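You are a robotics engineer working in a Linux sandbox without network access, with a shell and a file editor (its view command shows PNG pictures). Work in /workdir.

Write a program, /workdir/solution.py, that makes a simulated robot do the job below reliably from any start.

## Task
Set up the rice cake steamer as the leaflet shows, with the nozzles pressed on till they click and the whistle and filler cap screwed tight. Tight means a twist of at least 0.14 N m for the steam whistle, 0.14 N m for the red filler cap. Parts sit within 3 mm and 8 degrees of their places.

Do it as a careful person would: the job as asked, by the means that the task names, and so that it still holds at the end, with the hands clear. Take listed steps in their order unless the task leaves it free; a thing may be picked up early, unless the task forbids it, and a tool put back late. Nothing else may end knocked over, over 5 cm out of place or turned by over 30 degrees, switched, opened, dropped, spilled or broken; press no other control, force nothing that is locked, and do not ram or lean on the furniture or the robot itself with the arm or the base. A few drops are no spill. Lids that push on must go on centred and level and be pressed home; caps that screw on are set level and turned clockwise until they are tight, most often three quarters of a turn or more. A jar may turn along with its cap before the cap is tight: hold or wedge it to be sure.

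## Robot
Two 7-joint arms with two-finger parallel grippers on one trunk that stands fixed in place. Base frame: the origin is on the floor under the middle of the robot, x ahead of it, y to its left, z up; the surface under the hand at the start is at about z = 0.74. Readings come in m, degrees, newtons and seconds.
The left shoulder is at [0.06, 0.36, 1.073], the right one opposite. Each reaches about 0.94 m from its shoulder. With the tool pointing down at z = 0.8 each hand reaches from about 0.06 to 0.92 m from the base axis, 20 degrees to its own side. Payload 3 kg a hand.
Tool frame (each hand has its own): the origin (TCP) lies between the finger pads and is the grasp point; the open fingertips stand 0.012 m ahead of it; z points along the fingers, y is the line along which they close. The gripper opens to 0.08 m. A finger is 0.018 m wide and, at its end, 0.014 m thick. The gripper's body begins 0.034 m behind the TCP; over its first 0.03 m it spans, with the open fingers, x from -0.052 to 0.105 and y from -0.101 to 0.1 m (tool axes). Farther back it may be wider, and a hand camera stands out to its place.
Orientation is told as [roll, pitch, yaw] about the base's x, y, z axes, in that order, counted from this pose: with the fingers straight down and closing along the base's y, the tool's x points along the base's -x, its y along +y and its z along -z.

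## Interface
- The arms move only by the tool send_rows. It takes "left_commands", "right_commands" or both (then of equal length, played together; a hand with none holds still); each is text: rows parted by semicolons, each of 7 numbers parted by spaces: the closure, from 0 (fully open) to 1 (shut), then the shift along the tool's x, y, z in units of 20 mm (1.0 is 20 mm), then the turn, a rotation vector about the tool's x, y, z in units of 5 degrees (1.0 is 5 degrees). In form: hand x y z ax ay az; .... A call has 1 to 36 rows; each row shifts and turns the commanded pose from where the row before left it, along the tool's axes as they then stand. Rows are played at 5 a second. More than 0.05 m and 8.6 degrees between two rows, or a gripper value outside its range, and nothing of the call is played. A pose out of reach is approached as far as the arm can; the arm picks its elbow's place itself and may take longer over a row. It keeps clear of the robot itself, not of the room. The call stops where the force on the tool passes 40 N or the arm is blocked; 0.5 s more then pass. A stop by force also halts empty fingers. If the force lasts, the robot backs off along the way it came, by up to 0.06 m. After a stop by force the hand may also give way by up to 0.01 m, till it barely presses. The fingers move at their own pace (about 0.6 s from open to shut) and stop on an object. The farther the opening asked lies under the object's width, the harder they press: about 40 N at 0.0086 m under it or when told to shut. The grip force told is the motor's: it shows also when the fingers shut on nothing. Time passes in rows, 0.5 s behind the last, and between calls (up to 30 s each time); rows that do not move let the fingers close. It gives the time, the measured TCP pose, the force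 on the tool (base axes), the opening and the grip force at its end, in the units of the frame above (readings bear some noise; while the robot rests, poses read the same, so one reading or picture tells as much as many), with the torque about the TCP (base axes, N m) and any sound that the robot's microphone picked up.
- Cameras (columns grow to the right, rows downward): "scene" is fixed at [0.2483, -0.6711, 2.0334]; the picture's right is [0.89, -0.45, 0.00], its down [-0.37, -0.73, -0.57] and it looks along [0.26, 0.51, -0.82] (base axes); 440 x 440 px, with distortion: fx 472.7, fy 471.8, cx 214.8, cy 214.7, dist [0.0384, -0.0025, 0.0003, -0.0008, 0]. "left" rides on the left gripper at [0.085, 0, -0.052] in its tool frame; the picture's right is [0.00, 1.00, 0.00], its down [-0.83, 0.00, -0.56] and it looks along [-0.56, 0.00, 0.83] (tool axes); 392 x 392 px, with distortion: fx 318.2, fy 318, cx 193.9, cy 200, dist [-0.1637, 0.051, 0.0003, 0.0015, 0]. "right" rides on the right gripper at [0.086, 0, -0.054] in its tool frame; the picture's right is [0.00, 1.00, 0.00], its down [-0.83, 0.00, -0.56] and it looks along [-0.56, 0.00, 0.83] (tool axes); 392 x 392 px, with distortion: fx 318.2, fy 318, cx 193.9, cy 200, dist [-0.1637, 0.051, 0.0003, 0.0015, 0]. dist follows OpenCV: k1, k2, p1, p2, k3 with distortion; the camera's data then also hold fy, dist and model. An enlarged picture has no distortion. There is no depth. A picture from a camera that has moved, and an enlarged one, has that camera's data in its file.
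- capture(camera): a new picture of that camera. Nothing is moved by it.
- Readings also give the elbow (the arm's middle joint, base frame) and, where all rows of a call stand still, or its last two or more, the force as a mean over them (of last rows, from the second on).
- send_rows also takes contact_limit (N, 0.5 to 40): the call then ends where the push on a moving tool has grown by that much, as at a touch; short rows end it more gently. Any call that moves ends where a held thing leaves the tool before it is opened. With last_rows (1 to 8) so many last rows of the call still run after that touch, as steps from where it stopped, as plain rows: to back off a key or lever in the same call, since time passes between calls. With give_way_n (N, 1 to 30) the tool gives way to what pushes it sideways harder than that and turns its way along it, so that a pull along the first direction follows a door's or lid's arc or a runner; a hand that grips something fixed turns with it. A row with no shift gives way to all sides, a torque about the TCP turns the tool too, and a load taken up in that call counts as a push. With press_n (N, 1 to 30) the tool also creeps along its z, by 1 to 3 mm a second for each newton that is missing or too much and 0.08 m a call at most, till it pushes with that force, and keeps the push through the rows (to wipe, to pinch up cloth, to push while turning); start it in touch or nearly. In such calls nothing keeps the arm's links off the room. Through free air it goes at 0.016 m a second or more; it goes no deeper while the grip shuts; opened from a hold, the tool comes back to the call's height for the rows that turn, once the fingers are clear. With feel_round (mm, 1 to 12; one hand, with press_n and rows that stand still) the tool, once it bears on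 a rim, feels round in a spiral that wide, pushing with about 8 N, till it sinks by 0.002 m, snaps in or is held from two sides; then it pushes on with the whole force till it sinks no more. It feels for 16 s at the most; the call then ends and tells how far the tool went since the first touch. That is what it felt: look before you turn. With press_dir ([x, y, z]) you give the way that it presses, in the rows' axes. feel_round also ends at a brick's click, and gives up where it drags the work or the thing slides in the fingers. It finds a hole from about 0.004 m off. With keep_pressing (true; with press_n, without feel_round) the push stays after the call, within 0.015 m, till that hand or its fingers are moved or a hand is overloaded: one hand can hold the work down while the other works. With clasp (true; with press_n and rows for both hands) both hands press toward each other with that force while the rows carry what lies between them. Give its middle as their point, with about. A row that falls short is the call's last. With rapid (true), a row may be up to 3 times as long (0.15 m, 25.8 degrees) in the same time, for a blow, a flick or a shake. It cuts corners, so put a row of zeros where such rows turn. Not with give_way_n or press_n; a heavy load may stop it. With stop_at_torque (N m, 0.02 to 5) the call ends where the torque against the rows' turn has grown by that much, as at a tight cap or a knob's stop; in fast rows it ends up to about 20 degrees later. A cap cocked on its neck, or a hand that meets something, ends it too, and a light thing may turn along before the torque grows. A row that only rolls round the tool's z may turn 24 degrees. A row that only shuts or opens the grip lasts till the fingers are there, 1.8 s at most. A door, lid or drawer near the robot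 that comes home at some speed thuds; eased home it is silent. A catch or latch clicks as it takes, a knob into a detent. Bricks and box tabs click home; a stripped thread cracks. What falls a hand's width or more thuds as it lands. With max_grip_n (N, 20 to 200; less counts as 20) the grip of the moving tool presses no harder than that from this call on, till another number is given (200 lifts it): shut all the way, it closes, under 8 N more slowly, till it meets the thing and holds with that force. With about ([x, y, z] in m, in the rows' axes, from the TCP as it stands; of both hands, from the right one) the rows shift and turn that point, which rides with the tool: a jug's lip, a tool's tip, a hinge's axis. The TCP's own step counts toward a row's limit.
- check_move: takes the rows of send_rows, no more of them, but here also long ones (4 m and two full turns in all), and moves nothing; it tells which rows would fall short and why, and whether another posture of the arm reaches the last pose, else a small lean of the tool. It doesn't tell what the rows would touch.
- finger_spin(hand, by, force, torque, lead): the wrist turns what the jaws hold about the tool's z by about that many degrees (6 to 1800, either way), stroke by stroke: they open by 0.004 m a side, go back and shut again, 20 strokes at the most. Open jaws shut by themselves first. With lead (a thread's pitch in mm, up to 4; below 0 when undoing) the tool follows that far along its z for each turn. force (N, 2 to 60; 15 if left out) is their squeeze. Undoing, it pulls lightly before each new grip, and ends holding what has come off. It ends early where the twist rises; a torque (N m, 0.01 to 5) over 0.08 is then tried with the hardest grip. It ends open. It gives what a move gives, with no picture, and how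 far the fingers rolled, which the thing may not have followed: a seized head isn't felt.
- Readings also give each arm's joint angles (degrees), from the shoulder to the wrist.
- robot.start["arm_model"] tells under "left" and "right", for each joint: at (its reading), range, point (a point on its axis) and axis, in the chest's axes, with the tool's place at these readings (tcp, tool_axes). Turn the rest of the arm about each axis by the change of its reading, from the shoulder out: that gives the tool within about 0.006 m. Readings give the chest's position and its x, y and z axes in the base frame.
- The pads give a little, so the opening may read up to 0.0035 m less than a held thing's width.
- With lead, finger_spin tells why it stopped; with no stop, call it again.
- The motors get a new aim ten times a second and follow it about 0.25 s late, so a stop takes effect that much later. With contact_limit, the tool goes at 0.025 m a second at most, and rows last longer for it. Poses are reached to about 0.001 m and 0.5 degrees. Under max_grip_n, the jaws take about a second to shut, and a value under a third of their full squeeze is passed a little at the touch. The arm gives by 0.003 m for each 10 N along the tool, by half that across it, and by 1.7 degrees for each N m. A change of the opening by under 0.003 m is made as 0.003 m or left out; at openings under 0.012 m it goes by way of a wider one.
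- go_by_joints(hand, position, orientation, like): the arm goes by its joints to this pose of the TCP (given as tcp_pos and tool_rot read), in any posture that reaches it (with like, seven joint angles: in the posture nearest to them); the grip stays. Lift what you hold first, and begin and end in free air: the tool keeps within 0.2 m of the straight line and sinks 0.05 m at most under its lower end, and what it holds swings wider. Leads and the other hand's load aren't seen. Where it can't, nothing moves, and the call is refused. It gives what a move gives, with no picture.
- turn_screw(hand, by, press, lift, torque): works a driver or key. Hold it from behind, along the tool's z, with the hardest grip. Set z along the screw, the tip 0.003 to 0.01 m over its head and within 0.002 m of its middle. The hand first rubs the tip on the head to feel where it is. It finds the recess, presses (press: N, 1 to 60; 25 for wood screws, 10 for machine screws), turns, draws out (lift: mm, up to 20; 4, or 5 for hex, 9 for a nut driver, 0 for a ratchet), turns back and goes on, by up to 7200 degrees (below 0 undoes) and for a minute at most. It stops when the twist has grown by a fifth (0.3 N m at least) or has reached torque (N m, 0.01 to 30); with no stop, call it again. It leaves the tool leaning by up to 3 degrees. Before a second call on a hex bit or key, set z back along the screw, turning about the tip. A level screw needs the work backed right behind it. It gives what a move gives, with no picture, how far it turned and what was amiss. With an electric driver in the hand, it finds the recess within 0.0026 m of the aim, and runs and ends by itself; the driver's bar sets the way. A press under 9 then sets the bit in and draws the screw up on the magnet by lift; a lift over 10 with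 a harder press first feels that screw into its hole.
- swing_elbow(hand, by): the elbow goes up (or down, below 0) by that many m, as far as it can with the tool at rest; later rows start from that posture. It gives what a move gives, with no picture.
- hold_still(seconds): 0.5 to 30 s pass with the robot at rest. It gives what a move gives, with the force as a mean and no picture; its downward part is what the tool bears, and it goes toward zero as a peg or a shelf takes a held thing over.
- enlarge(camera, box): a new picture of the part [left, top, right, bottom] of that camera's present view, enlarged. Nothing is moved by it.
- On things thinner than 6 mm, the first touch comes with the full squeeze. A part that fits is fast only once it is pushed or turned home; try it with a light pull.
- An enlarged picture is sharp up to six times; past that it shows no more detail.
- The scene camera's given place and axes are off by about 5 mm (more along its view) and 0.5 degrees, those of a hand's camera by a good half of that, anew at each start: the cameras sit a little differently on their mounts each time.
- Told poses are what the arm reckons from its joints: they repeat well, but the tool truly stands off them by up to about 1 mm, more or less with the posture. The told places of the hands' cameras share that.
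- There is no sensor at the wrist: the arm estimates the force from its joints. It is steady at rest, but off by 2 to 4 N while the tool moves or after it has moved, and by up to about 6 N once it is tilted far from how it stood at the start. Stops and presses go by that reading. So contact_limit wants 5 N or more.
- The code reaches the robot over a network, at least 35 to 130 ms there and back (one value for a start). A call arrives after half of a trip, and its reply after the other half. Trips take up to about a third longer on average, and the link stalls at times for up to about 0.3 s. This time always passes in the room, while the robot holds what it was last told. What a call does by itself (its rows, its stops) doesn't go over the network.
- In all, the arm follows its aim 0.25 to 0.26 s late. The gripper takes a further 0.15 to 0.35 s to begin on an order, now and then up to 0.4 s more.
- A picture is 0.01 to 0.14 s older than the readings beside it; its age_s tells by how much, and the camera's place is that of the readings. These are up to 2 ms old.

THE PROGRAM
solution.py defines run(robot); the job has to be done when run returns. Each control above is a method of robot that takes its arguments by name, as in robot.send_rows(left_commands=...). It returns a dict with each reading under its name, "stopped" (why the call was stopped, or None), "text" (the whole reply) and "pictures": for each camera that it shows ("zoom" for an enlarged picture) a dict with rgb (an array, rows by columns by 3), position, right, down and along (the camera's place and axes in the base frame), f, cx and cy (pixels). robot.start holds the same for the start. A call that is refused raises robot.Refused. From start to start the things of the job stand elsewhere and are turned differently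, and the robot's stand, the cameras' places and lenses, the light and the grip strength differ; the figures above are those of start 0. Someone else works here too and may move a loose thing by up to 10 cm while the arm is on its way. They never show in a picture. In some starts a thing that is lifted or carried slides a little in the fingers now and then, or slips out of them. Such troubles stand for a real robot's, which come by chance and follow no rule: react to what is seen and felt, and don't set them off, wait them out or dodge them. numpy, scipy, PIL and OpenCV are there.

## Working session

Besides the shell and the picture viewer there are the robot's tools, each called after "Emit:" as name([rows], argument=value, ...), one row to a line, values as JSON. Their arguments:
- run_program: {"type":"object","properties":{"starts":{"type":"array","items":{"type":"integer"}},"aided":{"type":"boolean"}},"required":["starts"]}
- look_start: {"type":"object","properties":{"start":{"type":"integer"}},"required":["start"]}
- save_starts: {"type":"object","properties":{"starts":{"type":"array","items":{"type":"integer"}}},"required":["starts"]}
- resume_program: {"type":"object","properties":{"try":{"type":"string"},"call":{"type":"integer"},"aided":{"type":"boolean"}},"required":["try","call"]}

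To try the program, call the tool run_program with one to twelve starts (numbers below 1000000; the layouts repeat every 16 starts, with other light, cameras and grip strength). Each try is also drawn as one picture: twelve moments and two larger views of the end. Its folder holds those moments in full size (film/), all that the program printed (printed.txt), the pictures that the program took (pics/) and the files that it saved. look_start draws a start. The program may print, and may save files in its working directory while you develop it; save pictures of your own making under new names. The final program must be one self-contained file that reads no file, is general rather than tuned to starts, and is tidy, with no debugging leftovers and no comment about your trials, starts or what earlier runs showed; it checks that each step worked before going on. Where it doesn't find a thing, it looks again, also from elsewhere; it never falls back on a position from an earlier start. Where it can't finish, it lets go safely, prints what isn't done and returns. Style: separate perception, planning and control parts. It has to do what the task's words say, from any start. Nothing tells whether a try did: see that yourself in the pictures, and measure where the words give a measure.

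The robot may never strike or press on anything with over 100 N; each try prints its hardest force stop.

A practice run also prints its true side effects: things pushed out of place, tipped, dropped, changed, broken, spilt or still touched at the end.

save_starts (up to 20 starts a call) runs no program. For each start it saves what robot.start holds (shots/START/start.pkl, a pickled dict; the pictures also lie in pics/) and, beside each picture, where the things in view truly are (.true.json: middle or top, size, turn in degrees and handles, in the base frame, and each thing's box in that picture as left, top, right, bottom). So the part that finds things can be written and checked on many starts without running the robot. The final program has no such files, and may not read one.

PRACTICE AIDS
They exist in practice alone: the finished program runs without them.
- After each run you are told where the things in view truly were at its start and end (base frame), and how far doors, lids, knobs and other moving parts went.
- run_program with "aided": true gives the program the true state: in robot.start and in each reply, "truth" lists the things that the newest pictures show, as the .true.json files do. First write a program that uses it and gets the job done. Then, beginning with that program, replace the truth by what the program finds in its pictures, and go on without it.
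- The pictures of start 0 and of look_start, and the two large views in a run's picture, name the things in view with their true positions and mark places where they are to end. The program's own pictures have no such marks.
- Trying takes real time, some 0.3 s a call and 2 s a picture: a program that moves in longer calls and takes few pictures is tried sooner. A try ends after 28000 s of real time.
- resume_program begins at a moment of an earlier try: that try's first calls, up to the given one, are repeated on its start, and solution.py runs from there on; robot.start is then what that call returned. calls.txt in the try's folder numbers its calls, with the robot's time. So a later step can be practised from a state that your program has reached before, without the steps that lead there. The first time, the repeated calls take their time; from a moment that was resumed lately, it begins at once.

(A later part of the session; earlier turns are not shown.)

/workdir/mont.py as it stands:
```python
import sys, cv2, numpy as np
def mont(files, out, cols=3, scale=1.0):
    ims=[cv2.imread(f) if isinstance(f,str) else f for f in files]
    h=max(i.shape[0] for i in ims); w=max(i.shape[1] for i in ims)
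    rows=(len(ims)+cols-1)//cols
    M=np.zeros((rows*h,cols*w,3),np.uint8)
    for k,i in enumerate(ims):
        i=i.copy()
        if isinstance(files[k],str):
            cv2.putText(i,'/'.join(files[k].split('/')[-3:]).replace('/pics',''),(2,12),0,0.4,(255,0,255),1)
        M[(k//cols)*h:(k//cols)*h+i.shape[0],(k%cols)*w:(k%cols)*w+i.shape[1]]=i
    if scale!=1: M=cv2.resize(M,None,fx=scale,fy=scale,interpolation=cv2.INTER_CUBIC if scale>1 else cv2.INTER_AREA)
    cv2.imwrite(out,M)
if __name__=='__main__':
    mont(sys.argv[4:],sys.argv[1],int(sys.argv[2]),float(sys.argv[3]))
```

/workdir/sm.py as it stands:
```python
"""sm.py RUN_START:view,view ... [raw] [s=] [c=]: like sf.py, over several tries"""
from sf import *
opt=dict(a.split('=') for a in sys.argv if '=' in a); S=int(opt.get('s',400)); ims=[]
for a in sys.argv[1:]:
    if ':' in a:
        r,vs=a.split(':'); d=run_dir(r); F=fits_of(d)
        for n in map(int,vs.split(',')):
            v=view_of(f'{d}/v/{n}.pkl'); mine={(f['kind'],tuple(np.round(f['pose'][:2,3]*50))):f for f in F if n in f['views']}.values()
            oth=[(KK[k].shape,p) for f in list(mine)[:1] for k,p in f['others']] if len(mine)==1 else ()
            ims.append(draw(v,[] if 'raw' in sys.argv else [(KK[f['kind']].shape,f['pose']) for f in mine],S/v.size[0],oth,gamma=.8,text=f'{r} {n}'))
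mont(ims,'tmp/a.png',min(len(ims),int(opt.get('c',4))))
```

```bash
cd /workdir && cat src/12_kinds.py src/25_locate.py src/35_scene.py; cat seg.sh lg.sh
```

```text
@dataclass(eq=False)
class Kind:
    """A sort of thing. Its frame has z up along its axis and the origin under its foot. Given in mm."""
    name: str
    shape: Shape
    tint: tuple
    face: tuple = ()            # big things: (x, half length, half width, z) of what shows from above
    rests: tuple = (0,)         # the tilts in which it can lie on a level surface
    bore: tuple = ()            # (radius, height) of an edge in its foot, if both ends have the same outline
    sway: float = 10            # the tilt from which it comes back to standing; 0 if it needs a holder
    leans: bool = False         # whether it can stand aslant in a holder or on a thread
    grips: tuple = ()           # (height, width) of the places where the pads can hold it
    grip_axis: tuple = (0, 0)
    seats: tuple = ()           # (x, y, z) of its places, on the lid or (the lid's own) on the boiler
    sinks: float = 0            # how far it goes down from meeting its place to being home
    enters: float = 6           # under which height over its home it must first bear, if it has gone in
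    fixing: str = 'set'         # 'set', 'press' or 'screw'
    travel: float = 0           # how far it goes down in being pressed or screwed on
    pitch: float = 0            # of its thread


@dataclass(eq=False)
class Thing:
    kind: Kind
    pose: np.ndarray

    @property
    def body(self):
        return self.kind.shape, self.pose

    @property
    def middle(self):
        return transform(self.pose, self.kind.shape.middle)

    @property
    def bottom(self):
        return transform(self.pose, self.kind.shape.corners)[:, 2].min()

    @property
    def flipped(self):
        return self.pose @ shift(*2 * self.kind.shape.middle) @ turn(X, 180)


def resting(shape, tilt):
    """The pose in which the body, tilted about y, lies on the plane z = 0 with its middle over the origin."""
    pose = turn(Y, tilt)
    return shift(*-transform(pose, shape.middle)[:2], -transform(pose, shape.corners)[:, 2].min()) @ pose


def lid_shape():
    stubs = [(x, STUB_Y) for x in STUB_XS]
    posts = [(stub, [(5.8, 0), (5.8, 6.8), (4.3, 8.7)]) for stub in stubs]
    posts += [(KNOB, [(9, 0), (11.7, 12), (11.7, 22), (9.5, 25)]),
              (NECK, [(11.55, 0), (11.55, 10), (10.3, 11.5)]),
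              (TUBE, [(9.65, 0), (9.65, 30.1)]),
              (STUD, [(3.5, 0), (3.5, 8.5), (2.5, 10)])]
    rings = [(stub, z, r) for stub in stubs for z, r in ((0, 5.6), (8.7, 3.8))]
    rings += [(NECK, 0, 11.55), (NECK, 11.5, 9.8), (TUBE, 0, 9.65), (TUBE, 30.1, 9.65), (TUBE, 30.1, 7.45),
              (KNOB, 23.5, 11)]
    return Shape(cones=[cone for at, profile in posts for cone in lathe([(r, PLATE + z) for r, z in profile], *at)],
                 boxes=[(-134, 134, -69, 69, SKIRT, PLATE), (-128, 128, -63, 63, 0, SKIRT)],
                 rings=[(*at, PLATE + z, r) for at, z, r in rings],
                 lines=rectangle(134, 69, PLATE, 2))


def leaflet_shape():
    """A folded card: its face rises from the front edge at x = 0, and a prop stands behind it."""
    slope = np.tan(np.radians(60))
    steps = [(x, x + 12, -210, 210, max(x * slope - 10, 0), 5 + x * slope) for x in range(0, 165, 6)]
    sides = [(0, y, 5, 165, y, 5 + 165 * slope) for y in (-210, 210)]
    return Shape(boxes=[*steps, (165, 215, -210, 210, 0, 290), (10, 215, -210, 210, 0, 4)],
                 lines=[(0, -210, 5, 0, 210, 5), *sides])


def turned_part(profile, rings, dots=None):
    return Shape(lathe(profile), rings=[(0, 0, z, r) for r, z in rings], dots=dots)


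# Tints: the lowest and highest log(green / red), log(green / blue) and brightness.
GREEN = ((0.25, 0.0, 0), (2.0, 2.0, 1))
STEEL = ((-0.22, -0.3, 0), (0.2, 0.3, 1))
SILVER = ((-0.2, -0.25, 0.27), (0.2, 0.3, 1))
BRASS = ((-0.8, 0.6, 0.12), (0.15, 4.0, 1))
BAMBOO = ((-0.35, 0.35, 0.08), (0.15, 1.4, 1))
WOOD = ((-0.8, 0.2, 0.08), (-0.25, 1.0, 1))
RED = ((-4.0, -0.3, 0.15), (-0.8, 0.5, 1))
TINTS = (GREEN, STEEL, SILVER, BRASS, BAMBOO, WOOD, RED)

TABLE_Z = 0.74
SKIRT, PLATE, FOOT = 8, 10.3, 11.1      # heights on the lid: its rim's underside, its top, the feet of its parts
ON_RIM = 81                             # the height of a lid that lies on the boiler without having gone in
STUB_XS, STUB_Y = (-90, -30, 30, 90), -32
KNOB, NECK, STUD, TUBE = (0, 18), (-90, 33), (55, 33), (108, 36)
RACK_HOLES = (-100, -50, 0, 50, 100)

BOILER = Kind('boiler', tint=STEEL, face=(0, 132, 67, 85), shape=Shape(
    boxes=[(-132, 132, -67, 67, 0, 85), (-148, 148, -30, 30, 55, 75)],
    lines=rectangle(132, 67, 85, 6) + rectangle(129, 64, 85, 6)))
RACK = Kind('rack', tint=WOOD, face=(0, 125, 28, 24), shape=Shape(
    boxes=[(-125, 125, -28, 28, 0, 24)], lines=rectangle(125, 28, 24, 2),
    rings=[(x, 0, 24, 5.9) for x in RACK_HOLES]))
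LEAFLET = Kind('leaflet', leaflet_shape(), STEEL, face=(30, 30, 212, 5))
LID = Kind('lid', lid_shape(), STEEL, face=(0, 134, 69, PLATE),
           grips=((25, 23.4),), grip_axis=KNOB, seats=((0, 0, 85 - SKIRT),), sinks=SKIRT, enters=3.5)
CAP = Kind('filler cap',
           turned_part([(16.5, 0), (17.1, 1), (17.1, 13), (16.2, 14.2)], [(16.2, 14.2), (16.5, 0), (12.3, 0)]),
           RED, rests=(0, 90, 180), bore=(12.3, 0), sway=30, grips=((11, 34.2), (5, 34.2)),
           seats=((*NECK, FOOT),), sinks=10.5, enters=8, fixing='screw', travel=4, pitch=2)
WHISTLE = Kind('whistle',
               turned_part([(12.4, 0), (12.4, 12.1), (7.35, 12.1), (7.35, 56.1), (4, 60)],
                           [(12.3, 0), (12.3, 12.1), (4, 60), (7.35, 56.1), (4.3, 0)]),
               BRASS, rests=(0, 96.5), leans=True, grips=((44, 14.7),),
               seats=((*STUD, FOOT),), sinks=9, enters=7.5, fixing='screw', travel=3.5, pitch=1.2)
NOZZLE = Kind('nozzle',
              turned_part([(21, 0), (21, 3.5), (13.5, 3.5), (13.5, 15.5), (12.4, 18.5)],
                          [(21, 0), (21, 3.5), (12.4, 18.5), (7.4, 18.5), (7.4, 0)]),
              BRASS, rests=(0, 120, 180), sway=45, grips=((13.8, 27), (17.5, 27), (2, 42)),
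              seats=tuple((x, STUB_Y, FOOT) for x in STUB_XS), sinks=8, enters=8, fixing='press', travel=5.5)
STRAINER = Kind('strainer',
                turned_part([(4.6, 0), (5.7, 1.5), (5.7, 7), (12.8, 7), (12.8, 14), (11.8, 17)],
                            [(11.8, 17), (12.8, 7), (4.6, 0)], dots=(17, 9.2, 12)),
                SILVER, rests=(0, 41, 90, 180), grips=((15, 25.6), (10, 25.6)),
                seats=tuple((x, STUB_Y, FOOT + 11.5) for x in STUB_XS), sinks=7)
MOULD = Kind('mould', turned_part([(19, 0), (19, 72)], [(19, 72), (15.45, 72), (19, 0), (15.6, 0)]),
             BAMBOO, rests=(0, 90), bore=(14.3, 2), grips=((61, 38), (11, 38)),
             seats=tuple((x, STUB_Y, FOOT + 3.5) for x in STUB_XS), sinks=25)
PUSHER = Kind('pusher',
              turned_part([(4, 0), (5.45, 2), (5.45, 86), (7.5, 86), (8.9, 89), (8.9, 116), (7.5, 118)],
                          [(8.6, 116.7), (8.35, 87.8), (5.45, 2)]),
              WOOD, rests=(0, 88), sway=0, leans=True, grips=((104, 17.8),), seats=((*TUBE, FOOT),), sinks=29)
BIG_THINGS = (LEAFLET, LID, BOILER, RACK)
PARTS = (CAP, WHISTLE, NOZZLE, STRAINER, MOULD, PUSHER)
STEPS = [(kind, seat) for kind in (LID, *PARTS) for seat in kind.seats]     # in the leaflet's order

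FULL_OPENING = 0.08
PAD_MIDDLE = 3.5 * MM
FINGERS_DOWN = turn(Y, 180)
NOMINAL_MOUNT = shift(0.0862, 0, -0.0543) @ turn(Y, -34.23) @ turn(Z, 90)
PICTURE_SIZE = 392
PAD_BOXES = ((0, 262, 120, 382), (272, 262, 392, 382))     # where the open pads show in the hand's picture


def finger_boxes(opening):
    half = opening / 2 / MM
    return [(-x, x, *sorted((side * (half + y0), side * (half + y1))), z0, z1) for side in (-1, 1)
            for x, y0, y1, z0, z1 in ((9, 0, 14.5, -6, 12.3), (10, 7, 21, -14, -5), (11, 10, 27, -40, -13))]


def pad_edges(opening):
    """The edges of the finger pads in the tool's frame."""
    half = opening / 2 / MM
    edges = [(8.75, 9.4, -5, 8.75, 9.4, 9), (-8.75, 1, -5.18, -8.75, 6.5, -5.18), (8.75, 1, 9.89, 8.75, 7.5, 9.89),
             (8, 8, -5.6, -8, 8, -5.6), (8.75, 1, -5.1, 8.75, 6.5, -5.1)]
    return Shape(boxes=[(-0.1, 0.1) * 3], lines=[(x0, side * (half + y0), z0, x1, side * (half + y1), z1)
                                                 for side in (-1, 1) for x0, y0, z0, x1, y1, z1 in edges])


GRIPPER_BODY = Shape(boxes=[(-22, 22, -102, 102, -100, -33), (-31, 31, -45, 45, -100, -70),
                            (-53, -20, -18, 18, -84, -44), (-38, 38, -86, 0, -155, -108), (-6, 6, 0, 104, -128, -100),
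                            (72, 112, -16, 16, -76, -56), (78, 106, -16, 16, -82, -50), (82, 100, -16, 16, -86, -46),
                            (20, 60, -16, 16, -108, -72), (55, 90, -16, 16, -96, -60)],
                     cones=lathe([(47, -268), (47, -100)]))
WRIST_BALL = 0.07 * np.array([(x, y, -np.sqrt(1 - x * x - y * y))       # the lower half of a ball as thick as the arm
                              for x, y in itertools.product(np.linspace(-0.99, 0.99, 11), repeat=2) if x * x + y * y < 1])
def stitched(tiles):
    """One picture out of enlarged tiles of the same view."""
    focal = tiles[0]['f']
    scales = [focal / tile['f'] for tile in tiles]
    centres = [np.array([tile['cx'], tile['cy']]) * scale for tile, scale in zip(tiles, scales)]
    centre = np.max(centres, 0)
    ends = [centre - c + np.multiply(t['rgb'].shape[1::-1], s) for t, s, c in zip(tiles, scales, centres)]
    width, height = np.max(ends, 0).astype(int)
    rgb = np.zeros((height, width, 3), np.uint8)
    for i, (tile, scale, own) in enumerate(zip(tiles, scales, centres)):
        placing = np.c_[scale * np.eye(2), centre - own + (scale - 1) / 2]
        cv2.warpAffine(np.ascontiguousarray(tile['rgb'], np.uint8), placing, (width, height), rgb,
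                       borderMode=cv2.BORDER_TRANSPARENT if i else cv2.BORDER_REPLICATE)
    return {'rgb': rgb, 'f': focal, 'cx': centre[0], 'cy': centre[1]}


def camera_mount(pictures, opening):
    """The hand camera's true pose in the tool's frame, from where it sees the finger pads."""
    pads, views = pad_edges(opening), [View(picture, NOMINAL_MOUNT) for picture in pictures]
    toward = unit(-NOMINAL_MOUNT[:3, 3])
    axes = np.c_[Y, np.cross(toward, Y), toward]
    rough = max((fit_edges(pads, shift(*toward * depth * MM), views, freedom((4, 4, 2), (0.3,) * 3, axes), 11 * MM)
                 for depth in range(-11, 12, 2)), key=lambda fit: fit.support * fit.count)
    fit = fit_edges(pads, rough.pose, views, freedom((4, 4, 4), (1, 1, 1), axes), slack=0.7 * MM)
    return inverse(fit.pose) @ NOMINAL_MOUNT if fit.support > 0.6 else None


def leanings(pose):
    """The poses of a part that leans to any side in its holder."""
    return [pose @ shift(z=12 * MM) @ turn(Z, side) @ turn(Y, 5) @ shift(z=-12 * MM) for side in range(0, 360, 45)]


def locate(thing, views, others, search=8 * MM):
    """Where a resting thing is. It is taken to have moved, or even to lean, only if that fits clearly better."""
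    def fitted(guesses, search, tilt=0.3):
        ways = freedom((5, 5, 1), (tilt, tilt, 4))
        return likeliest(fit_edges(thing.kind.shape, guess, views, ways, search, others) for guess in guesses)

    best, middle, lying = fitted([thing.pose], 0), shift(*thing.middle), 10 < tilt_of(thing.pose) < 170
    if best.support < 0.93:
        swings = (0, -7, 7, -14, 14) if lying else (0,)
        moved = fitted([middle @ turn(Z, swing) @ inverse(middle) @ thing.pose for swing in swings], search)
        best = moved if moved.support > best.support + 0.04 else best
    if best.support < 0.8 and thing.kind.leans and not lying:
        leaning = fitted([thing.pose, *leanings(thing.pose)], search, 3)
        best = leaning if leaning.support > best.support + 0.12 else best
    return best


def is_seated(thing, view, others):
    """Whether a part that should be on its seat shows there, neither too high nor askew."""
    kind, ways = thing.kind, freedom((2, 2, 1), (1.5, 1.5, 0))
    guesses = [thing.pose] + leanings(thing.pose) * (kind is WHISTLE)
    fit = likeliest(fit_edges(kind.shape, guess, [view], ways, search, others)
                    for guess in guesses for search in (0, 3 * MM))
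    aside = np.cross((fit.pose - thing.pose)[:3, 3], unit(thing.middle - view.eye))
    shows = fit.support > 0.6 and (not kind.shape.dots or dottedness(kind.shape, fit.pose, view)[0] > 0.4)
    return shows and length(aside) < 4 * MM and tilt_of(fit.pose) < (1.9 if kind is PUSHER else 8)


def locate_held(thing, view, tool, others):
    """Where a held thing is. It is taken to have slid, or even swung, between the pads only if that fits better."""
    def fitted(swing, shifts, turns, search, slack):
        ways = freedom(shifts, turns, tool[:3, [0, 2, 1]])
        return fit_edges(thing.kind.shape, tool @ swing @ inverse(tool) @ thing.pose, [view], ways, search, others, slack)

    def worth(fit):
        return fit.support * min(fit.count / max(steady.count, 1), 1)

    steady = fitted(np.eye(4), (0.5, 0.2, 0.5), (0.5, 0.5, 0.5), 0, MM)
    slid = fitted(np.eye(4), (3, 3, 1), (0.5, 0.5, 0.5), 8 * MM, 1.5 * MM)
    swings = [turn(Y, angle) for angle in (0, -4, 4, -10, 10, -18, 18)] + [turn(X, -7), turn(X, 7)]
    swung = max((fitted(swing, (3, 3, 1), (1, 3, 5), 8 * MM, 1.5 * MM) for swing in swings), key=worth)
    return (steady, slid, swung)[np.argmax([worth(steady), worth(slid) - 0.06, worth(swung) - 0.09])]


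def is_reversed(thing, view):
    """Whether the view shows that a part with two like ends lies the other way round than was thought."""
    for pose in (thing.pose, thing.flipped) if thing.kind.bore else ():
        eye = transform(inverse(pose), view.eye)
        if unit(eye)[2] < -0.55:
            radius, height = np.multiply(thing.kind.bore, MM)
            far_side = pose @ turn(Z, heading(-eye) - 70)
            arcs = np.array([circle(0, 0, height, radius + out * MM, 154)[:60] for out in np.arange(0.9, -4.1, -0.15)])
            colours = sample(view.lab, view.project(transform(far_side, arcs))).reshape(len(arcs), 10, 6, 3).mean(2)
            steps = length(colours[4:] - colours[:-4]).mean(1)
            return (steps[:9].max() > 1.6 * np.median(steps[12:]) + 1.2) != (pose is thing.pose)
    return False
class Scene:
    """What is known of the table and of the things on it."""

    def __init__(self):
        self.table = None
        self.things = []
        self.mounted = {}       # (kind, seat): the thing that sits there
        self.fast = set()       # those of them that need no more pressing or screwing
        self.first_seen = {}    # kind: where its middle was

    def the(self, kind):
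        return next((thing for thing in self.things if thing.kind is kind), None)

    def steamer(self):
        return [self.the(BOILER), *self.mounted.values()]

    def loose(self, *kinds):
        return [thing for thing in self.things if thing.kind in kinds and thing not in self.steamer()]

    def place(self, kind, seat):
        return self.the(BOILER if kind is LID else LID).pose @ shift(*np.multiply(seat, MM))

    def bearer(self, kind, seat):
        """The thing that a part goes onto."""
        nozzle = self.mounted.get((NOZZLE, (*seat[:2], FOOT)))
        return self.the(BOILER) if kind is LID else nozzle or self.the(LID)

    def ready(self, kind, seat):
        """Whether all that lies under the seat is in place."""
        under = [step for step in STEPS[:STEPS.index((kind, seat))] if step[0] is LID or step[1][:2] == seat[:2]]
        return all(map(self.done, under))

    def covered(self, kind, seat):
        return any(step in self.mounted and step[1][:2] == seat[:2] for step in STEPS[STEPS.index((kind, seat)) + 1:])

    def done(self, step):
        return self.mounted.get(step) in self.fast

    def mount(self, thing, seat, fast):
        self.mounted[thing.kind, seat] = thing
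        self.things += [thing] * (thing not in self.things)
        if fast:
            self.fast.add(thing)

    def topmost(self, thing):
        """The loose part that lies on the thing, or else the thing itself."""
        for other in self.loose(*PARTS):
            gap = thing.kind.shape.distance(transform(inverse(thing.pose) @ other.pose, other.kind.shape.corners)).min()
            if other.bottom > thing.bottom + 5 * MM and gap < 5 * MM:
                return other
        return thing

    def move(self, thing, pose):
        """Notes a thing's new pose. What belongs to the steamer slides as one."""
        if thing not in self.steamer():
            thing.pose = pose
            return
        spin = turn(Z, heading(pose[:3, 0]) - heading(thing.pose[:3, 0]))
        change = shift(*pose[:2, 3]) @ spin @ shift(*-thing.pose[:2, 3])
        for each in self.steamer():
            each.pose = change @ each.pose

    def glimpse(self, thing, pose):
        """Notes a pose that was seen from afar: not its height, and for the steamer only a clear change."""
        if thing.bottom < TABLE_Z + 3 * MM:
            pose = shift(z=TABLE_Z - Thing(thing.kind, pose).bottom) @ pose
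        else:
            pose = shift(z=thing.pose[2, 3] - pose[2, 3]) @ pose
        if thing not in self.mounted.values():
            thing.pose = pose
        elif length(transform(pose - thing.pose, thing.kind.shape.corners)[:, :2]).max() > 5 * MM:
            self.move(thing, pose)

    def missing(self):
        return [kind for kind in (*BIG_THINGS, *PARTS)
                if sum(thing.kind is kind for thing in self.things) < max(len(kind.seats), 1)]

    def survey(self, views):
        """Finds all things anew in views of the whole table."""
        self.table = find_table(views) if self.table is None else self.table
        if self.table is None:
            return
        found = self.find_steamer(views) if self.mounted else []
        for kind in 2 * BIG_THINGS:     # twice, as each shows more clearly once its neighbours are known
            for foot in (0, ON_RIM) if kind is LID else (0,):
                if not any(thing.kind is kind for thing in found):
                    found += filter(None, [find_big(kind, views, self.table, bodies(found), foot)])
        boiler, self.things = self.the(BOILER), found
        if boiler and not self.the(BOILER) and self.the(LID) and self.the(LID).bottom > TABLE_Z + 0.05:
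            found.append(boiler)        # hidden under the lid
        self.things = found + PartFinder(views, self.table, found).find()
        for thing in self.things:
            self.glimpse(thing, thing.pose)
            self.first_seen.setdefault(thing.kind, thing.middle)

    def find_steamer(self, views):
        lid = self.the(LID)
        fit = locate(lid, views, bodies(self.steamer(), lid))
        seen = fit if fit.support > 0.5 else find_big(LID, views, self.table, [], LID.seats[0][2])
        if seen:
            self.glimpse(lid, seen.pose)
        return self.steamer()

    def refresh(self, view):
        """Corrects the places of the things in a near view. Gives those that are not where they were."""
        gone = []
        for thing in [self.the(LID), *self.loose(RACK, *PARTS)] + [self.the(BOILER)] * (not self.mounted):
            others = bodies(self.things, thing)
            if Trace(*thing.body, view, others).share > 0.7:
                fit = locate(thing, [view], others)
                if fit.support > 0.5:
                    self.glimpse(thing, fit.pose)
                else:
                    gone.append(thing)
        return gone
# seg.sh RUN_START from to [width]: the log between two call numbers
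d=runs/${1%_*}_start${1#*_}; awk -v a=$2 -v b=$3 '/^  #/{n=substr($1,2)+0} n>=a&&n<=b' $d/log.txt | sed 's/STOP:row.*first touch//; s/contact_limit/cl/; s/ send / /; s/^ *//' | grep -v "${X:-zzz}" | cut -c1-${4:-140}
# lg.sh RUN [pattern] [width]: the notable lines of each try's log
DEF='TROUBLE|GONE|REVERSED|REVIEW|leant|Traceback|REFUSED|INSERT.*False|STOP:[^r t]|STOP:row [0-9]+: [^t]|STOP:row [0-9]+: th|reach|thud|crack|SURVEY.*\[.[a-z]'
for d in runs/$1*; do echo "== $d $(grep -c . $d/log.txt) $(grep 'STATE' $d/log.txt | tail -1) $(grep RSS $d/log.txt)"; grep -E "${2:-$DEF}" $d/log.txt | sed "s,; the commanded pose is now the measured one,,; s,did not get where it was sent,NOGO," | uniq | head -${N:-14} | cut -c1-${3:-220}; done
```

```bash
cd /workdir && grep -n "reach" runs/018_start36/log.txt | head -5 | cut -c1-600; bash seg.sh 018_36 96 112 220; echo; bash lg.sh 018_start45
```

```text
54:  #107 t93 send l n23 [384.3 -300.9 914.1] [0.6, 0.8, -164.2] F [0.2, 0.1, -0.4] w33.5/0  left hand out of reach, approached as far as the arm can: row 20 (row 20: the arm would meet the other arm; short by 0.013 m and 6.0 degrees)
55:TROUBLE do the left arm does not reach where it was sent
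56:  #108 t93 send l n4 [384.4 -300.8 914.3] [0.6, 0.8, -164.1] F [0.3, 0.1, -0.3] w33.5/0  left hand out of reach, approached as far as the arm can: row 1 (row 1: the arm would meet the other arm; short by 0.02 m and 0.0 degrees)
92:  #174 t155 send l n26 [369.0 -263.4 935.6] [-0.4, -0.8, -165.4] F [0.5, 0.5, 0.7] w79.7/0  left hand out of reach, approached as far as the arm can: row 23 (row 23: the arm would meet the other arm; short by 0.012 m and 2.0 degrees)
93:TROUBLE do the left arm does not reach where it was sent
#97 t80 l n3 [526.2 -26.0 878.6] [0.4, -8.5, -22.4] F [0.1, -0.1, -3.3] w23.4/38 
#98 t81 l n4 cl=8 [526.1 -25.4 865.7] [0.4, -8.5, -22.4] F [0.5, -0.7, -2.6] w23.4/38 
#99 t82 l n3 cl=8 [525.8 -26.0 857.7] [0.3, -8.5, -22.3] F [0.9, -0.6, -2.6] w23.4/38 
#100 t84 l n5 cl=6 [526.0 -26.5 846.6] [0.3, -8.5, -22.4] F [-0.8, 0.3, 0.4] w23.4/38 STOP:row 5: touch
INSERT lid True [0.3 -1.0 0.9](-0.2 -0.0 -0.1) lean9
#101 t85 l n2 [526.1 -26.5 846.7] [0.3, -8.5, -22.4] F [-0.1, -0.4, 1.0] w33.5/0 
#102 t87 l n5 [526.3 -25.4 906.4] [0.3, -8.5, -22.4] F [-0.1, 0.0, 0.6] w33.5/0 
locate lid [17] s0.88 n291 [0.7 -0.1 0.8](0.1 -0.0 0.0)
STATE 106 filler cap 0 cpu 14 real 131
#107 t93 l n23 [384.3 -300.9 914.1] [0.6, 0.8, -164.2] F [0.2, 0.1, -0.4] w33.5/0  left hand out of reach, approached as far as the arm can: row 20 (row 20: the arm would meet the other arm; short by 0.013 m and 6.0 degr
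TROUBLE do the left arm does not reach where it was sent
#108 t93 l n4 [384.4 -300.8 914.3] [0.6, 0.8, -164.1] F [0.3, 0.1, -0.3] w33.5/0  left hand out of reach, approached as far as the arm can: row 1 (row 1: the arm would meet the other arm; short by 0.02 m and 0.0 degrees)
REFUSED go_by_joints it found no way there; nothing moved
STATE 108 stock cpu 15 real 137
#109 t99 l n26 [145.0 497.7 1100.3] [-0.6, 9.4, 16.0] F [0.6, -1.0, 0.0] w33.5/0 
#110 t101 go_b l n1 [145.9 497.7 1100.1] [-0.5, 9.6, 16.2] F [-0.1, -0.8, -0.2] w33.5/0  from [-22 -78 -18 163 -19 103 -11] to [-55 -74   3 164  -2  97 -39] [145.5 497.7 1100.5]
#111 t103 l n7 [360.1 499.6 1170.2] [-0.2, 10.0, 0.0] F [-0.3, 0.6, -0.5] w33.5/0 
#112 t104 go_b l n1 [360.4 500.1 1170.3] [-0.1, 9.9, 0.1] F [-0.5, 0.9, 0.0] w33.5/0  from [-48 -37  19 135   6  89 -34] to [-22 -35   0 136  -3  88 -22] [360.0 499.9 1170.0]

== runs/018_start45 775 STATE 1030 end cpu 229 real 1744 RSS 263
  #477 t766 send r n13 [613.9 -114.2 935.5] [-0.1, 0.1, 131.5] F [0.9, 0.2, 0.7] w7.0/0 STOP:row 7: the held thing left the tool heard: thud
TROUBLE do the right arm did not get through (stopped in row 7 (right hand): the held thing left the tool)
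SURVEY 92 99 missing [] changed ['mould [563.0 -116.4 759.0] t90']
TROUBLE do no hand can get at the mould
SURVEY 124 131 missing [] changed ['boiler [625.6 9.6 783.1] t0', 'lid [625.2 9.4 837.3] t0', 'filler cap [711.9 -31.4 834.3] t0', 'whistle [567.5 -17.6 857.2] t0', 'nozzle [719.3 32.6 837.1] t0', 'nozzle [659.2 38.0 837
TROUBLE do no hand can get at the mould
```

```bash
cd /workdir && cat dev/trace.py sf.py; cat tplan.py both.sh
```

```text
import pickle, time, os, sys
np.set_printoptions(precision=2,suppress=True,linewidth=200)
_LOG=open('log.txt','w'); CALLS=[0]; NV=[0]; TRUTH={}; NOW=[0]; J={}
def log(*a): print(*a,file=_LOG,flush=True)
def fmt(p): return '[%.1f %.1f %.1f]'%tuple(np.asarray(p)[:3]*1e3)
def dfmt(a,b):
    d=difference(a,b); return fmt(d)+'(%.1f %.1f %.1f)'%tuple(np.degrees(d[3:]))
def short(t): return t.replace('the force on the tool changed by as much as was asked','touch').replace("; the commanded pose now lies on the row's line, as far along as the tool got",'').replace('stopped in ','').replace(' (left hand)','').replace(' (right hand)','')
class Spy:
    def __init__(s,r): s.r=r; s.start=r.start; s.Refused=r.Refused
    def __getattr__(s,n):
        f=getattr(s.r,n)
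        def g(**k):
            try: r=f(**k)
            except s.Refused as e: log('  REFUSED',n,e); raise
            CALLS[0]+=1; NOW[0]=r.get('time',NOW[0])
            if n=='finger_spin' and 'fingers rolled' not in r:
                log('KEYS',list(r)); r['fingers rolled']=float(r['text'].split('fingers rolled:')[1].split()[0])
            if 'truth' in r: TRUTH['last']=r['truth']
            if n not in('enlarge','capture'):
                h=k.get('hand') or ('left' if 'left_commands' in k else 'right'); rows=k.get(h+'_commands','').count(';')+1
                extra=[l for l in r['text'].split('\n') if l.strip() and not l.startswith(('time','left_','right_','chest','left joints','right joints','stopped'))]
                log('  #%d t%.0f %s %s n%d'%(CALLS[0],r['time'],n[:4],h[0],rows),*('%s=%s'%(a,b) for a,b in k.items() if 'commands' not in a and a not in('hand','press_dir','max_grip_n','position','orientation','like')),fmt(r[h+'_tcp_pos']),r[h+'_tool_rot'],'F',r[h+'_wrist_force'],'w%.1f/%.0f'%(r[h+'_gripper_width']*1e3,r[h+'_gripper_force']),'STOP:'+short(r['stopped']) if r['stopped'] else '',*extra,*(('from',J.get(h),'to',np.int32(r[h+'_joint angles']),fmt(k['position'])) if 'like' in k else ())); J[h]=np.int32(r[h+'_joint angles'])
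            return r
        return g
def keep(name,view,**extra):
    d=dict(png=cv2.imencode('.png',view.rgb[:,:,::-1])[1],f=view.focal,cx=view.centre[0]+.5,cy=view.centre[1]+.5,camera=view.camera,blockers=[(s.boxes/MM,p) for s,p in view.blockers[:1]],**extra)
    pickle.dump(d,open(name+'.pkl','wb'))
os.makedirs('v',exist_ok=True)
_view=Arm.view
def view(self,picture):
    v=_view(self,picture); NV[0]+=1; v.n=NV[0]; keep('v/%d'%v.n,v,tool=self.pose,truth=TRUTH.get('last')); return v
Arm.view=view
FITS=open('fits.pkl','wb'); KK={k.name:k for k in (*BIG_THINGS,*PARTS)}; SH={id(k.shape):k.name for k in KK.values()}
def _wrap(name):
    f=globals()[name]
    def g(thing,views,*a,**k):
        fit=f(thing,views,*a,**k); vs=[v.n for v in (views if isinstance(views,list) else [views])]
        others=a[1] if name=='locate_held' else a[0]
        pickle.dump(dict(fn=name,kind=thing.kind.name,guess=thing.pose,pose=fit.pose,views=vs,support=fit.support,caller=sys._getframe(1).f_code.co_name,others=[(SH[id(s)],p) for s,p in others if id(s) in SH]),FITS); FITS.flush()
        m=shift(*thing.kind.shape.middle); T=inverse(a[0]) if name=='locate_held' else np.eye(4)
        if sys._getframe(1).f_code.co_name!='refresh' or fit.support<.65: log('   ',name,thing.kind.name,vs,'s%.2f n%d'%(fit.support,fit.count),dfmt(T@fit.pose@m,T@thing.pose@m))
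        return fit
    globals()[name]=g
_wrap('locate'); _wrap('locate_held')
def save_state(job,tag=''):
    s=job.scene; w=job.worker; st=dict(table=s.table,things=[(t.kind.name,t.pose) for t in s.things],mounted=[(k.name,k.seats.index(seat),s.things.index(t),t in s.fast) for (k,seat),t in s.mounted.items()],first={k.name:v for k,v in s.first_seen.items()},side=w.arm.side,
        arms={h:{k:v for k,v in a.__dict__.items() if k not in('robot','chain')} for h,a in w.arms.items()})
    pickle.dump(st,open('v/state_%d.pkl'%CALLS[0],'wb')); log('STATE',CALLS[0],tag,'cpu %.0f'%time.process_time(),'real %.0f'%(time.time()-T0))
T0=time.time()
def _hook(cls,name,before=None,after=None):
    f=getattr(cls,name)
    def g(self,*a,**k):
        if before: before(self,*a,**k)
        try: r=f(self,*a,**k)
        except Trouble as e:
            if name in('do','review','set_down'): log('TROUBLE',name,e)
            raise
        if after: after(self,r,*a,**k)
        return r
    setattr(cls,name,g)
def tdesc(t): return '%s %s t%.0f'%(t.kind.name,fmt(t.middle),tilt_of(t.pose))
_hook(Job,'do',lambda j,k,s:save_state(j,'%s %d'%(k.name,k.seats.index(s))))
_hook(Job,'take_stock',lambda j:save_state(j,'stock'))
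_hook(Job,'choose',None,lambda j,t,*a:log('PLAN',tdesc(t.thing),t.ending,t.grasp.side,'lean%.0f op%.0f c%.1f/%.1f'%(180-tilt_of(t.grasp.tool),t.grasp.opening*1e3,t.grasp.cost,t.cost)))
_hook(Scene,'refresh',None,lambda s,r,v:r and log('GONE',v.n,[tdesc(t) for t in r]))
_ls=is_seated
def is_seated(thing,view,others):
    fits=[]; fe=fit_edges
    globals()['fit_edges']=lambda *a,**k:fits.append(fe(*a,**k)) or fits[-1]
    try: r=_ls(thing,view,others)
    finally: globals()['fit_edges']=fe
    fit=max(fits,key=lambda f:f.support); m=shift(*thing.kind.shape.middle); who=sys._getframe(1).f_code.co_name; ok=bool(r)
    pickle.dump(dict(fn='seated',kind=thing.kind.name,guess=thing.pose,pose=fit.pose,views=[view.n],support=fit.support,caller=who+'-+'[ok],others=[(SH[id(s)],p) for s,p in others if id(s) in SH]),FITS); FITS.flush()
    log('    seated',who,ok,thing.kind.name,[view.n],'s%.2f n%d'%(fit.support,fit.count),dfmt(fit.pose@m,thing.pose@m)); return r
_ir=is_reversed
def is_reversed(t,v):
    r=_ir(t,v)
    if r: log('REVERSED',tdesc(t),v.n)
    return r
_hook(Worker,'review',None,lambda w,r:r or log('REVIEW changed',[(k.name,k.seats.index(s)) for k,s in w.scene.mounted]))
OLD=[]
def _surveyed(s,r,views):
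    log('SURVEY',views[0].n,views[-1].n,'missing',[k.name for k in s.missing()],'changed',[tdesc(t) for t in s.things if OLD and not any(k is t.kind and length(m-t.middle)<.006 for k,m in OLD)])
    pickle.dump([(t.kind.name,t.pose) for t in s.things],open('v/survey_%d.pkl'%views[0].n,'wb'))
_hook(Scene,'survey',lambda s,v:OLD.__setitem__(slice(None),[(t.kind,t.middle) for t in s.things]),_surveyed)
_hook(Worker,'insert',None,lambda w,r,g:log('INSERT',w.held.kind.name,r,dfmt(w.arm.pose@w.grasp.hold,g),'lean%.0f'%(180-tilt_of(w.arm.pose))))
_hook(Arm,'twist',None,lambda a,r,*x,**k:log('TWIST',np.array(r),'mean %.2f'%np.mean(r[-5:])))
def open_job(robot):
    spy=Spy(robot); st=None
    if robot.start.get('time',1)>0:
        folder,call,*more=open('/workdir/tmp/resume.txt').read().split(); spy.start=pickle.load(open(f'/workdir/runs/{folder}/v/start.pkl','rb')); st=pickle.load(open(f'/workdir/runs/{folder}/v/state_{call}.pkl','rb')); CALLS[0]=int(call)
    pickle.dump(spy.start,open('v/start.pkl','wb')); job=Job(spy)
    if st:
        s=job.scene; s.table=st['table']; s.things=[Thing(KK[n],p) for n,p in st['things']]; s.mounted={(KK[n],KK[n].seats[j]):s.things[i] for n,j,i,f in st['mounted']}; s.fast={s.things[i] for n,j,i,f in st['mounted'] if f}; s.first_seen={KK[n]:v for n,v in st['first'].items()}
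        for h,a in job.worker.arms.items(): a.__dict__.update(st['arms'][h])
        job.worker.arm=job.worker.arms[st['side']]
        if not more: job.take_stock=lambda:job.__dict__.pop('take_stock')
    return job
def run(robot):
    cv2.setNumThreads(1); job=open_job(robot); job.run(); job.report(); save_state(job,'end')
    import resource; log('RSS',resource.getrusage(resource.RUSAGE_SELF).ru_maxrss//1024)
"""sf.py RUN views... [raw] [s=scale] [c=cols]: draws the saved views with the fits made in them to tmp/a.png"""
import sys; sys.path.insert(0,'dev')
from off import *
KK={k.name:k for k in (*BIG_THINGS,*PARTS)}
def run_dir(r): return sorted(glob.glob(f'/workdir/runs/{r}*' if '_' not in r else '/workdir/runs/%s_start%s'%tuple(r.split('_'))))[0]
def fits_of(d):
    out=[]; f=open(d+'/fits.pkl','rb')
    while True:
        try: out.append(pickle.load(f))
        except EOFError: return out
if __name__=='__main__':
    d=run_dir(sys.argv[1]); F=fits_of(d); ims=[]; opt=dict(a.split('=') for a in sys.argv if '=' in a); S=int(opt.get('s',500))
    for n in [int(a) for a in sys.argv[2:] if a.isdigit()]:
        v=view_of(f'{d}/v/{n}.pkl'); mine={(f['kind'],tuple(np.round(f['pose'][:2,3]*50))):f for f in F if n in f['views']}.values()
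        ims.append(draw(v,[] if 'raw' in sys.argv else [(KK[f['kind']].shape,f['pose']) for f in mine],S/v.size[0],gamma=.8,text=str(n)))
    mont(ims,'tmp/a.png',min(len(ims),int(opt.get('c',3))))
from t13 import *
def reach_ok(chain,poses):
    a=chain.postures(np.array(poses))[0]; bad=~((a>chain.low+2)&(a<chain.high-2)).all(1); return '' if not bad.any() else ' UNREACH%d/%d'%(bad.sum(),len(bad))
def dry(name,chains,sc):
    pl=Planner(chains,sc); t0=time.process_time(); out=[]; at=dict(PARKED); fail=0
    for k in (LID,*PARTS):
        for seat in k.seats:
            for n in range(6):
                p=pl.next_transfer(sc.loose(k),seat)
                if not p.thing: out.append(k.name[:4]+' NONE'); t=sc.loose(k)[0]; fail+=1; break
                p.mounts=p.ending=='mount'
                if p.ending=='slide': out.append('SLIDE'); sc.move(p.thing,p.goals[0]); continue
                t=p.thing; g=p.goals[0]; h=p.grasp.side; r=pl.relief(t); hp=hand_points(p.grasp.opening); end=shift(z=.045)@g@inverse(p.grasp.hold)
                u=reach_ok(chains[h],route(chains[h],r,at[h],shift(z=.16)@p.grasp.tool,hp))+reach_ok(chains[h],route(chains[h],r,shift(z=.03)@p.grasp.tool,end,np.vstack([hp,transform(p.grasp.hold,t.kind.shape.surface(.006))])))
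                at=dict(PARKED); at[h]=end
                if not p.mounts or p.grasp.cost>6 or u: out.append('%s%s %s l%.0f/%.0f rm%d %.1f/%.1f%s'%(t.kind.name[:4],'' if p.mounts else '>t%.0f'%tilt_of(g),h[0],180-tilt_of(p.grasp.tool),180-tilt_of(end),r.room(transform(p.grasp.tool,hp)),p.grasp.cost,p.cost,u))
                t.pose=g if p.mounts or tilt_of(g)>t.kind.sway+1 or t.kind is LID else shift(*g[:2,3],.74)
                if p.mounts: break
            else: out.append('LOOP'); fail+=1
            if k is not LID or not p.thing: t.pose=sc.place(k,seat)
            sc.mounted[k,seat]=t
    print(name,'%.0fs'%(time.process_time()-t0),' | '.join(out),flush=True); return fail
def scatter(chains,sc,seed):
    rng=np.random.default_rng(seed); parts=[t for t in sc.loose(*PARTS) if t.kind is not PUSHER]; put=[t for t in sc.things if t not in parts]
    for t in parts:
        while True:
            x,y=rng.uniform(.38,.92),rng.uniform(.1,.72) if t.kind is NOZZLE else rng.uniform(-.42,.2)
            if min(length(np.array([x,y])-c.shoulder[:2]) for c in chains.values())>.86: continue
            t.pose=shift(x,y,.74)@turn(Z,rng.uniform(0,360))@resting(t.kind.shape,96.5 if t.kind is WHISTLE else 0); P=transform(t.pose,t.kind.shape.corners); P=np.vstack([np.c_[P[:,:2],np.full(len(P),z)] for z in(.743,.75,.8)])
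            if all(o.kind.shape.distance(transform(inverse(o.pose),P)).min()>(.003 if o.kind is RACK else .02) for o in put): break
        put.append(t)
if __name__=='__main__':
    import os
    for s in map(int,sys.argv[1:]):
        chains,sc=scene_of(s); seed=int(os.environ.get('SEED',0))
        if seed: scatter(chains,sc,seed*100+s)
        dry(s,chains,sc)
export OMP_NUM_THREADS=1 OPENBLAS_NUM_THREADS=1
python3 $1 16 17 18 19 20 21 22 23 > tmp/o1 2>&1 &
python3 $1 24 25 26 27 28 29 30 31 > tmp/o2 2>&1; wait; cat tmp/o1 tmp/o2
```

```bash
cd /workdir; ls runs/018_start45/v/state_*| tr '\n' ' '; grep -E "PLAN|STATE" runs/018_start45/log.txt | tail -32; cat ed.py
```

```text
runs/018_start45/v/state_0.pkl runs/018_start45/v/state_1030.pkl runs/018_start45/v/state_106.pkl runs/018_start45/v/state_163.pkl runs/018_start45/v/state_221.pkl runs/018_start45/v/state_247.pkl runs/018_start45/v/state_273.pkl runs/018_start45/v/state_299.pkl runs/018_start45/v/state_325.pkl runs/018_start45/v/state_354.pkl runs/018_start45/v/state_381.pkl runs/018_start45/v/state_408.pkl runs/018_start45/v/state_435.pkl runs/018_start45/v/state_460.pkl runs/018_start45/v/state_482.pkl runs/018_start45/v/state_54.pkl runs/018_start45/v/state_546.pkl runs/018_start45/v/state_571.pkl runs/018_start45/v/state_596.pkl runs/018_start45/v/state_614.pkl runs/018_start45/v/state_676.pkl runs/018_start45/v/state_677.pkl runs/018_start45/v/state_739.pkl runs/018_start45/v/state_740.pkl runs/018_start45/v/state_802.pkl runs/018_start45/v/state_803.pkl runs/018_start45/v/state_865.pkl runs/018_start45/v/state_866.pkl runs/018_start45/v/state_928.pkl runs/018_start45/v/state_929.pkl runs/018_start45/v/state_991.pkl PLAN strainer [521.8 -335.2 748.5] t0 mount right lean0 op35 c1.8/3.3
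STATE 354 strainer 1 cpu 49 real 765
PLAN strainer [779.8 -487.1 748.5] t0 mount right lean0 op35 c2.3/3.8
STATE 381 strainer 2 cpu 55 real 825
PLAN strainer [883.2 -369.3 748.5] t0 mount right lean16 op35 c3.2/5.9
STATE 408 strainer 3 cpu 61 real 884
PLAN strainer [928.2 -300.9 748.5] t0 mount right lean30 op35 c4.9/8.8
STATE 435 mould 0 cpu 73 real 957
PLAN mould [775.7 -417.5 776.0] t0 mount right lean0 op47 c1.5/3.0
STATE 460 mould 1 cpu 77 real 1000
PLAN mould [575.2 -234.9 776.0] t0 mount right lean0 op47 c1.6/3.0
STATE 482 stock cpu 80 real 1028
STATE 546 mould 1 cpu 87 real 1085
PLAN mould [583.7 -428.4 776.0] t0 mount right lean0 op47 c1.6/3.0
STATE 571 mould 2 cpu 91 real 1123
PLAN mould [538.0 -534.9 776.1] t0 mount right lean0 op47 c1.7/3.0
STATE 596 mould 3 cpu 94 real 1165
PLAN lid [620.9 -12.4 836.3] t0 slide right lean50 op32 c8.2/13.8
STATE 614 stock cpu 129 real 1283
STATE 676 mould 3 cpu 135 real 1335
STATE 677 stock cpu 146 real 1353
STATE 739 mould 3 cpu 153 real 1404
STATE 740 stock cpu 164 real 1423
STATE 802 mould 3 cpu 170 real 1473
STATE 803 stock cpu 181 real 1492
STATE 865 mould 3 cpu 188 real 1543
STATE 866 stock cpu 199 real 1562
STATE 928 mould 3 cpu 206 real 1614
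STATE 929 stock cpu 218 real 1636
STATE 991 pusher 0 cpu 225 real 1689
PLAN pusher [685.7 -421.6 799.0] t0 mount right lean0 op27 c1.4/2.9
STATE 1030 end cpu 229 real 1744
"""Small helpers for editing the sources."""
import re
def sub(f,old,new):
    p='/workdir/'+f; t=open(p).read(); assert t.count(old)==1,(f,t.count(old),old[:60]); open(p,'w').write(t.replace(old,new))
def func(f,name,new):
    """Replaces the function or method of that name (with nothing, if new is empty)."""
    p='/workdir/'+f; L=open(p).read().split('\n'); i=[k for k,l in enumerate(L) if re.match(r'\s*def %s\('%name,l)]; assert len(i)==1,(f,name,i); i=i[0]
    ind=len(L[i])-len(L[i].lstrip()); j=i+1
    while j<len(L) and (not L[j].strip() or len(L[j])-len(L[j].lstrip())>ind): j+=1
    if new:
        while not L[j-1].strip(): j-=1
    L[i:j]=new.strip('\n').split('\n') if new else []
    open(p,'w').write('\n'.join(L).rstrip('\n')+'\n')
```

```bash
cd /workdir && ls runs/018_start45/ runs/018_start45/film
```

```text
runs/018_start45/:
calls.txt
film
film.png
fits.pkl
log.txt
pics
printed.txt
solution.py
v

runs/018_start45/film:
00_0s.png
01_35s.png
02_73s.png
03_115s.png
04_208s.png
05_358s.png
06_449s.png
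07_618s.png
08_763s.png
09_1046s.png
10_1223s.png
11_1381s.png
```

```bash
cd /workdir && python3 sm.py 018_45:96,97,128,129 raw s=500 c=2; cat dev/off.py | head -60
```

```text
"""Offline helpers: load the sources into one namespace, load recorded pictures, draw fits."""
import glob, pickle, sys, time, json
sys.path.insert(0,'/workdir')
from mont import mont
import types
_m=types.ModuleType('sol'); sys.modules['sol']=_m
for _f in sorted(glob.glob('/workdir/src/*.py')): exec(compile(open(_f).read(),_f,'exec'),_m.__dict__)
globals().update({k:v for k,v in _m.__dict__.items() if not k.startswith('__')}); sol=_m
np.set_printoptions(precision=3,suppress=True,linewidth=170)
NOM=np.eye(4); NOM[:3,3]=[.0862,0,-.0543]; _a=np.radians(34.23); NOM[:3,:3]=np.array([[0,1,0],[-np.cos(_a),0,-np.sin(_a)],[-np.sin(_a),0,np.cos(_a)]]).T
def load(pattern):
    out=[]
    for f in sorted(glob.glob(pattern)):
        z=pickle.load(open(f,'rb')); z['file']=f
        if 'tcp' in z and 'tool' not in z:
            T=np.eye(4); T[:3,3],T[:3,:3]=z['tcp']; z['tool']=T
        out.append(z)
    return out
def draw(view,items,scale=2,others=(),gamma=1,text=''):
    im=cv2.resize(np.uint8(255*(view.rgb[:,:,::-1]/255.)**gamma),None,fx=scale,fy=scale,interpolation=cv2.INTER_CUBIC)
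    for shape,pose in items:
        t=Trace(shape,pose,view,others)
        if len(t.points)<4: continue
        o,c=t.matches(pose,.0005)
        for p,ok in zip(t.pixels(pose),(c>0)&(abs(o)<max(.00045/t.pixel,1))):
            cv2.circle(im,tuple(int(v) for v in np.rint(((p+.5)*scale-.5)*8)),8,(255,255,0) if ok else (255,0,255),-1,cv2.LINE_AA,3)
    if text: cv2.putText(im,text,(3,14),0,.45,(255,255,255),1,cv2.LINE_AA)
    return im
def view_of(d):
    if isinstance(d,str): d=pickle.load(open(d,'rb'))
    return View(dict(d,rgb=cv2.imdecode(d['png'],1)[:,:,::-1]),d['camera'],[(Shape(boxes=b),p) for b,p in d['blockers']])
def survey_views(s): return [view_of(f) for f in sorted(glob.glob(f'/workdir/data/{s}/v_*.pkl'))]
def load_state(run,call):
    d='/workdir/runs/%s_start%s/v/'%tuple(run.split('_')); st=pickle.load(open(d+f'state_{call}.pkl','rb')); start=pickle.load(open(d+'start.pkl','rb'))
    KK={k.name:k for k in (*BIG_THINGS,*PARTS)}; s=Scene(); s.table=st['table']; s.things=[Thing(KK[n],p) for n,p in st['things']]
    s.mounted={(KK[n],KK[n].seats[j]):s.things[i] for n,j,i,f in st['mounted']}; s.fast={s.things[i] for n,j,i,f in st['mounted'] if f}; s.first_seen={KK[n]:v for n,v in st['first'].items()}
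    return Planner({h:Chain(start,h) for h in PARKED},s),s
```

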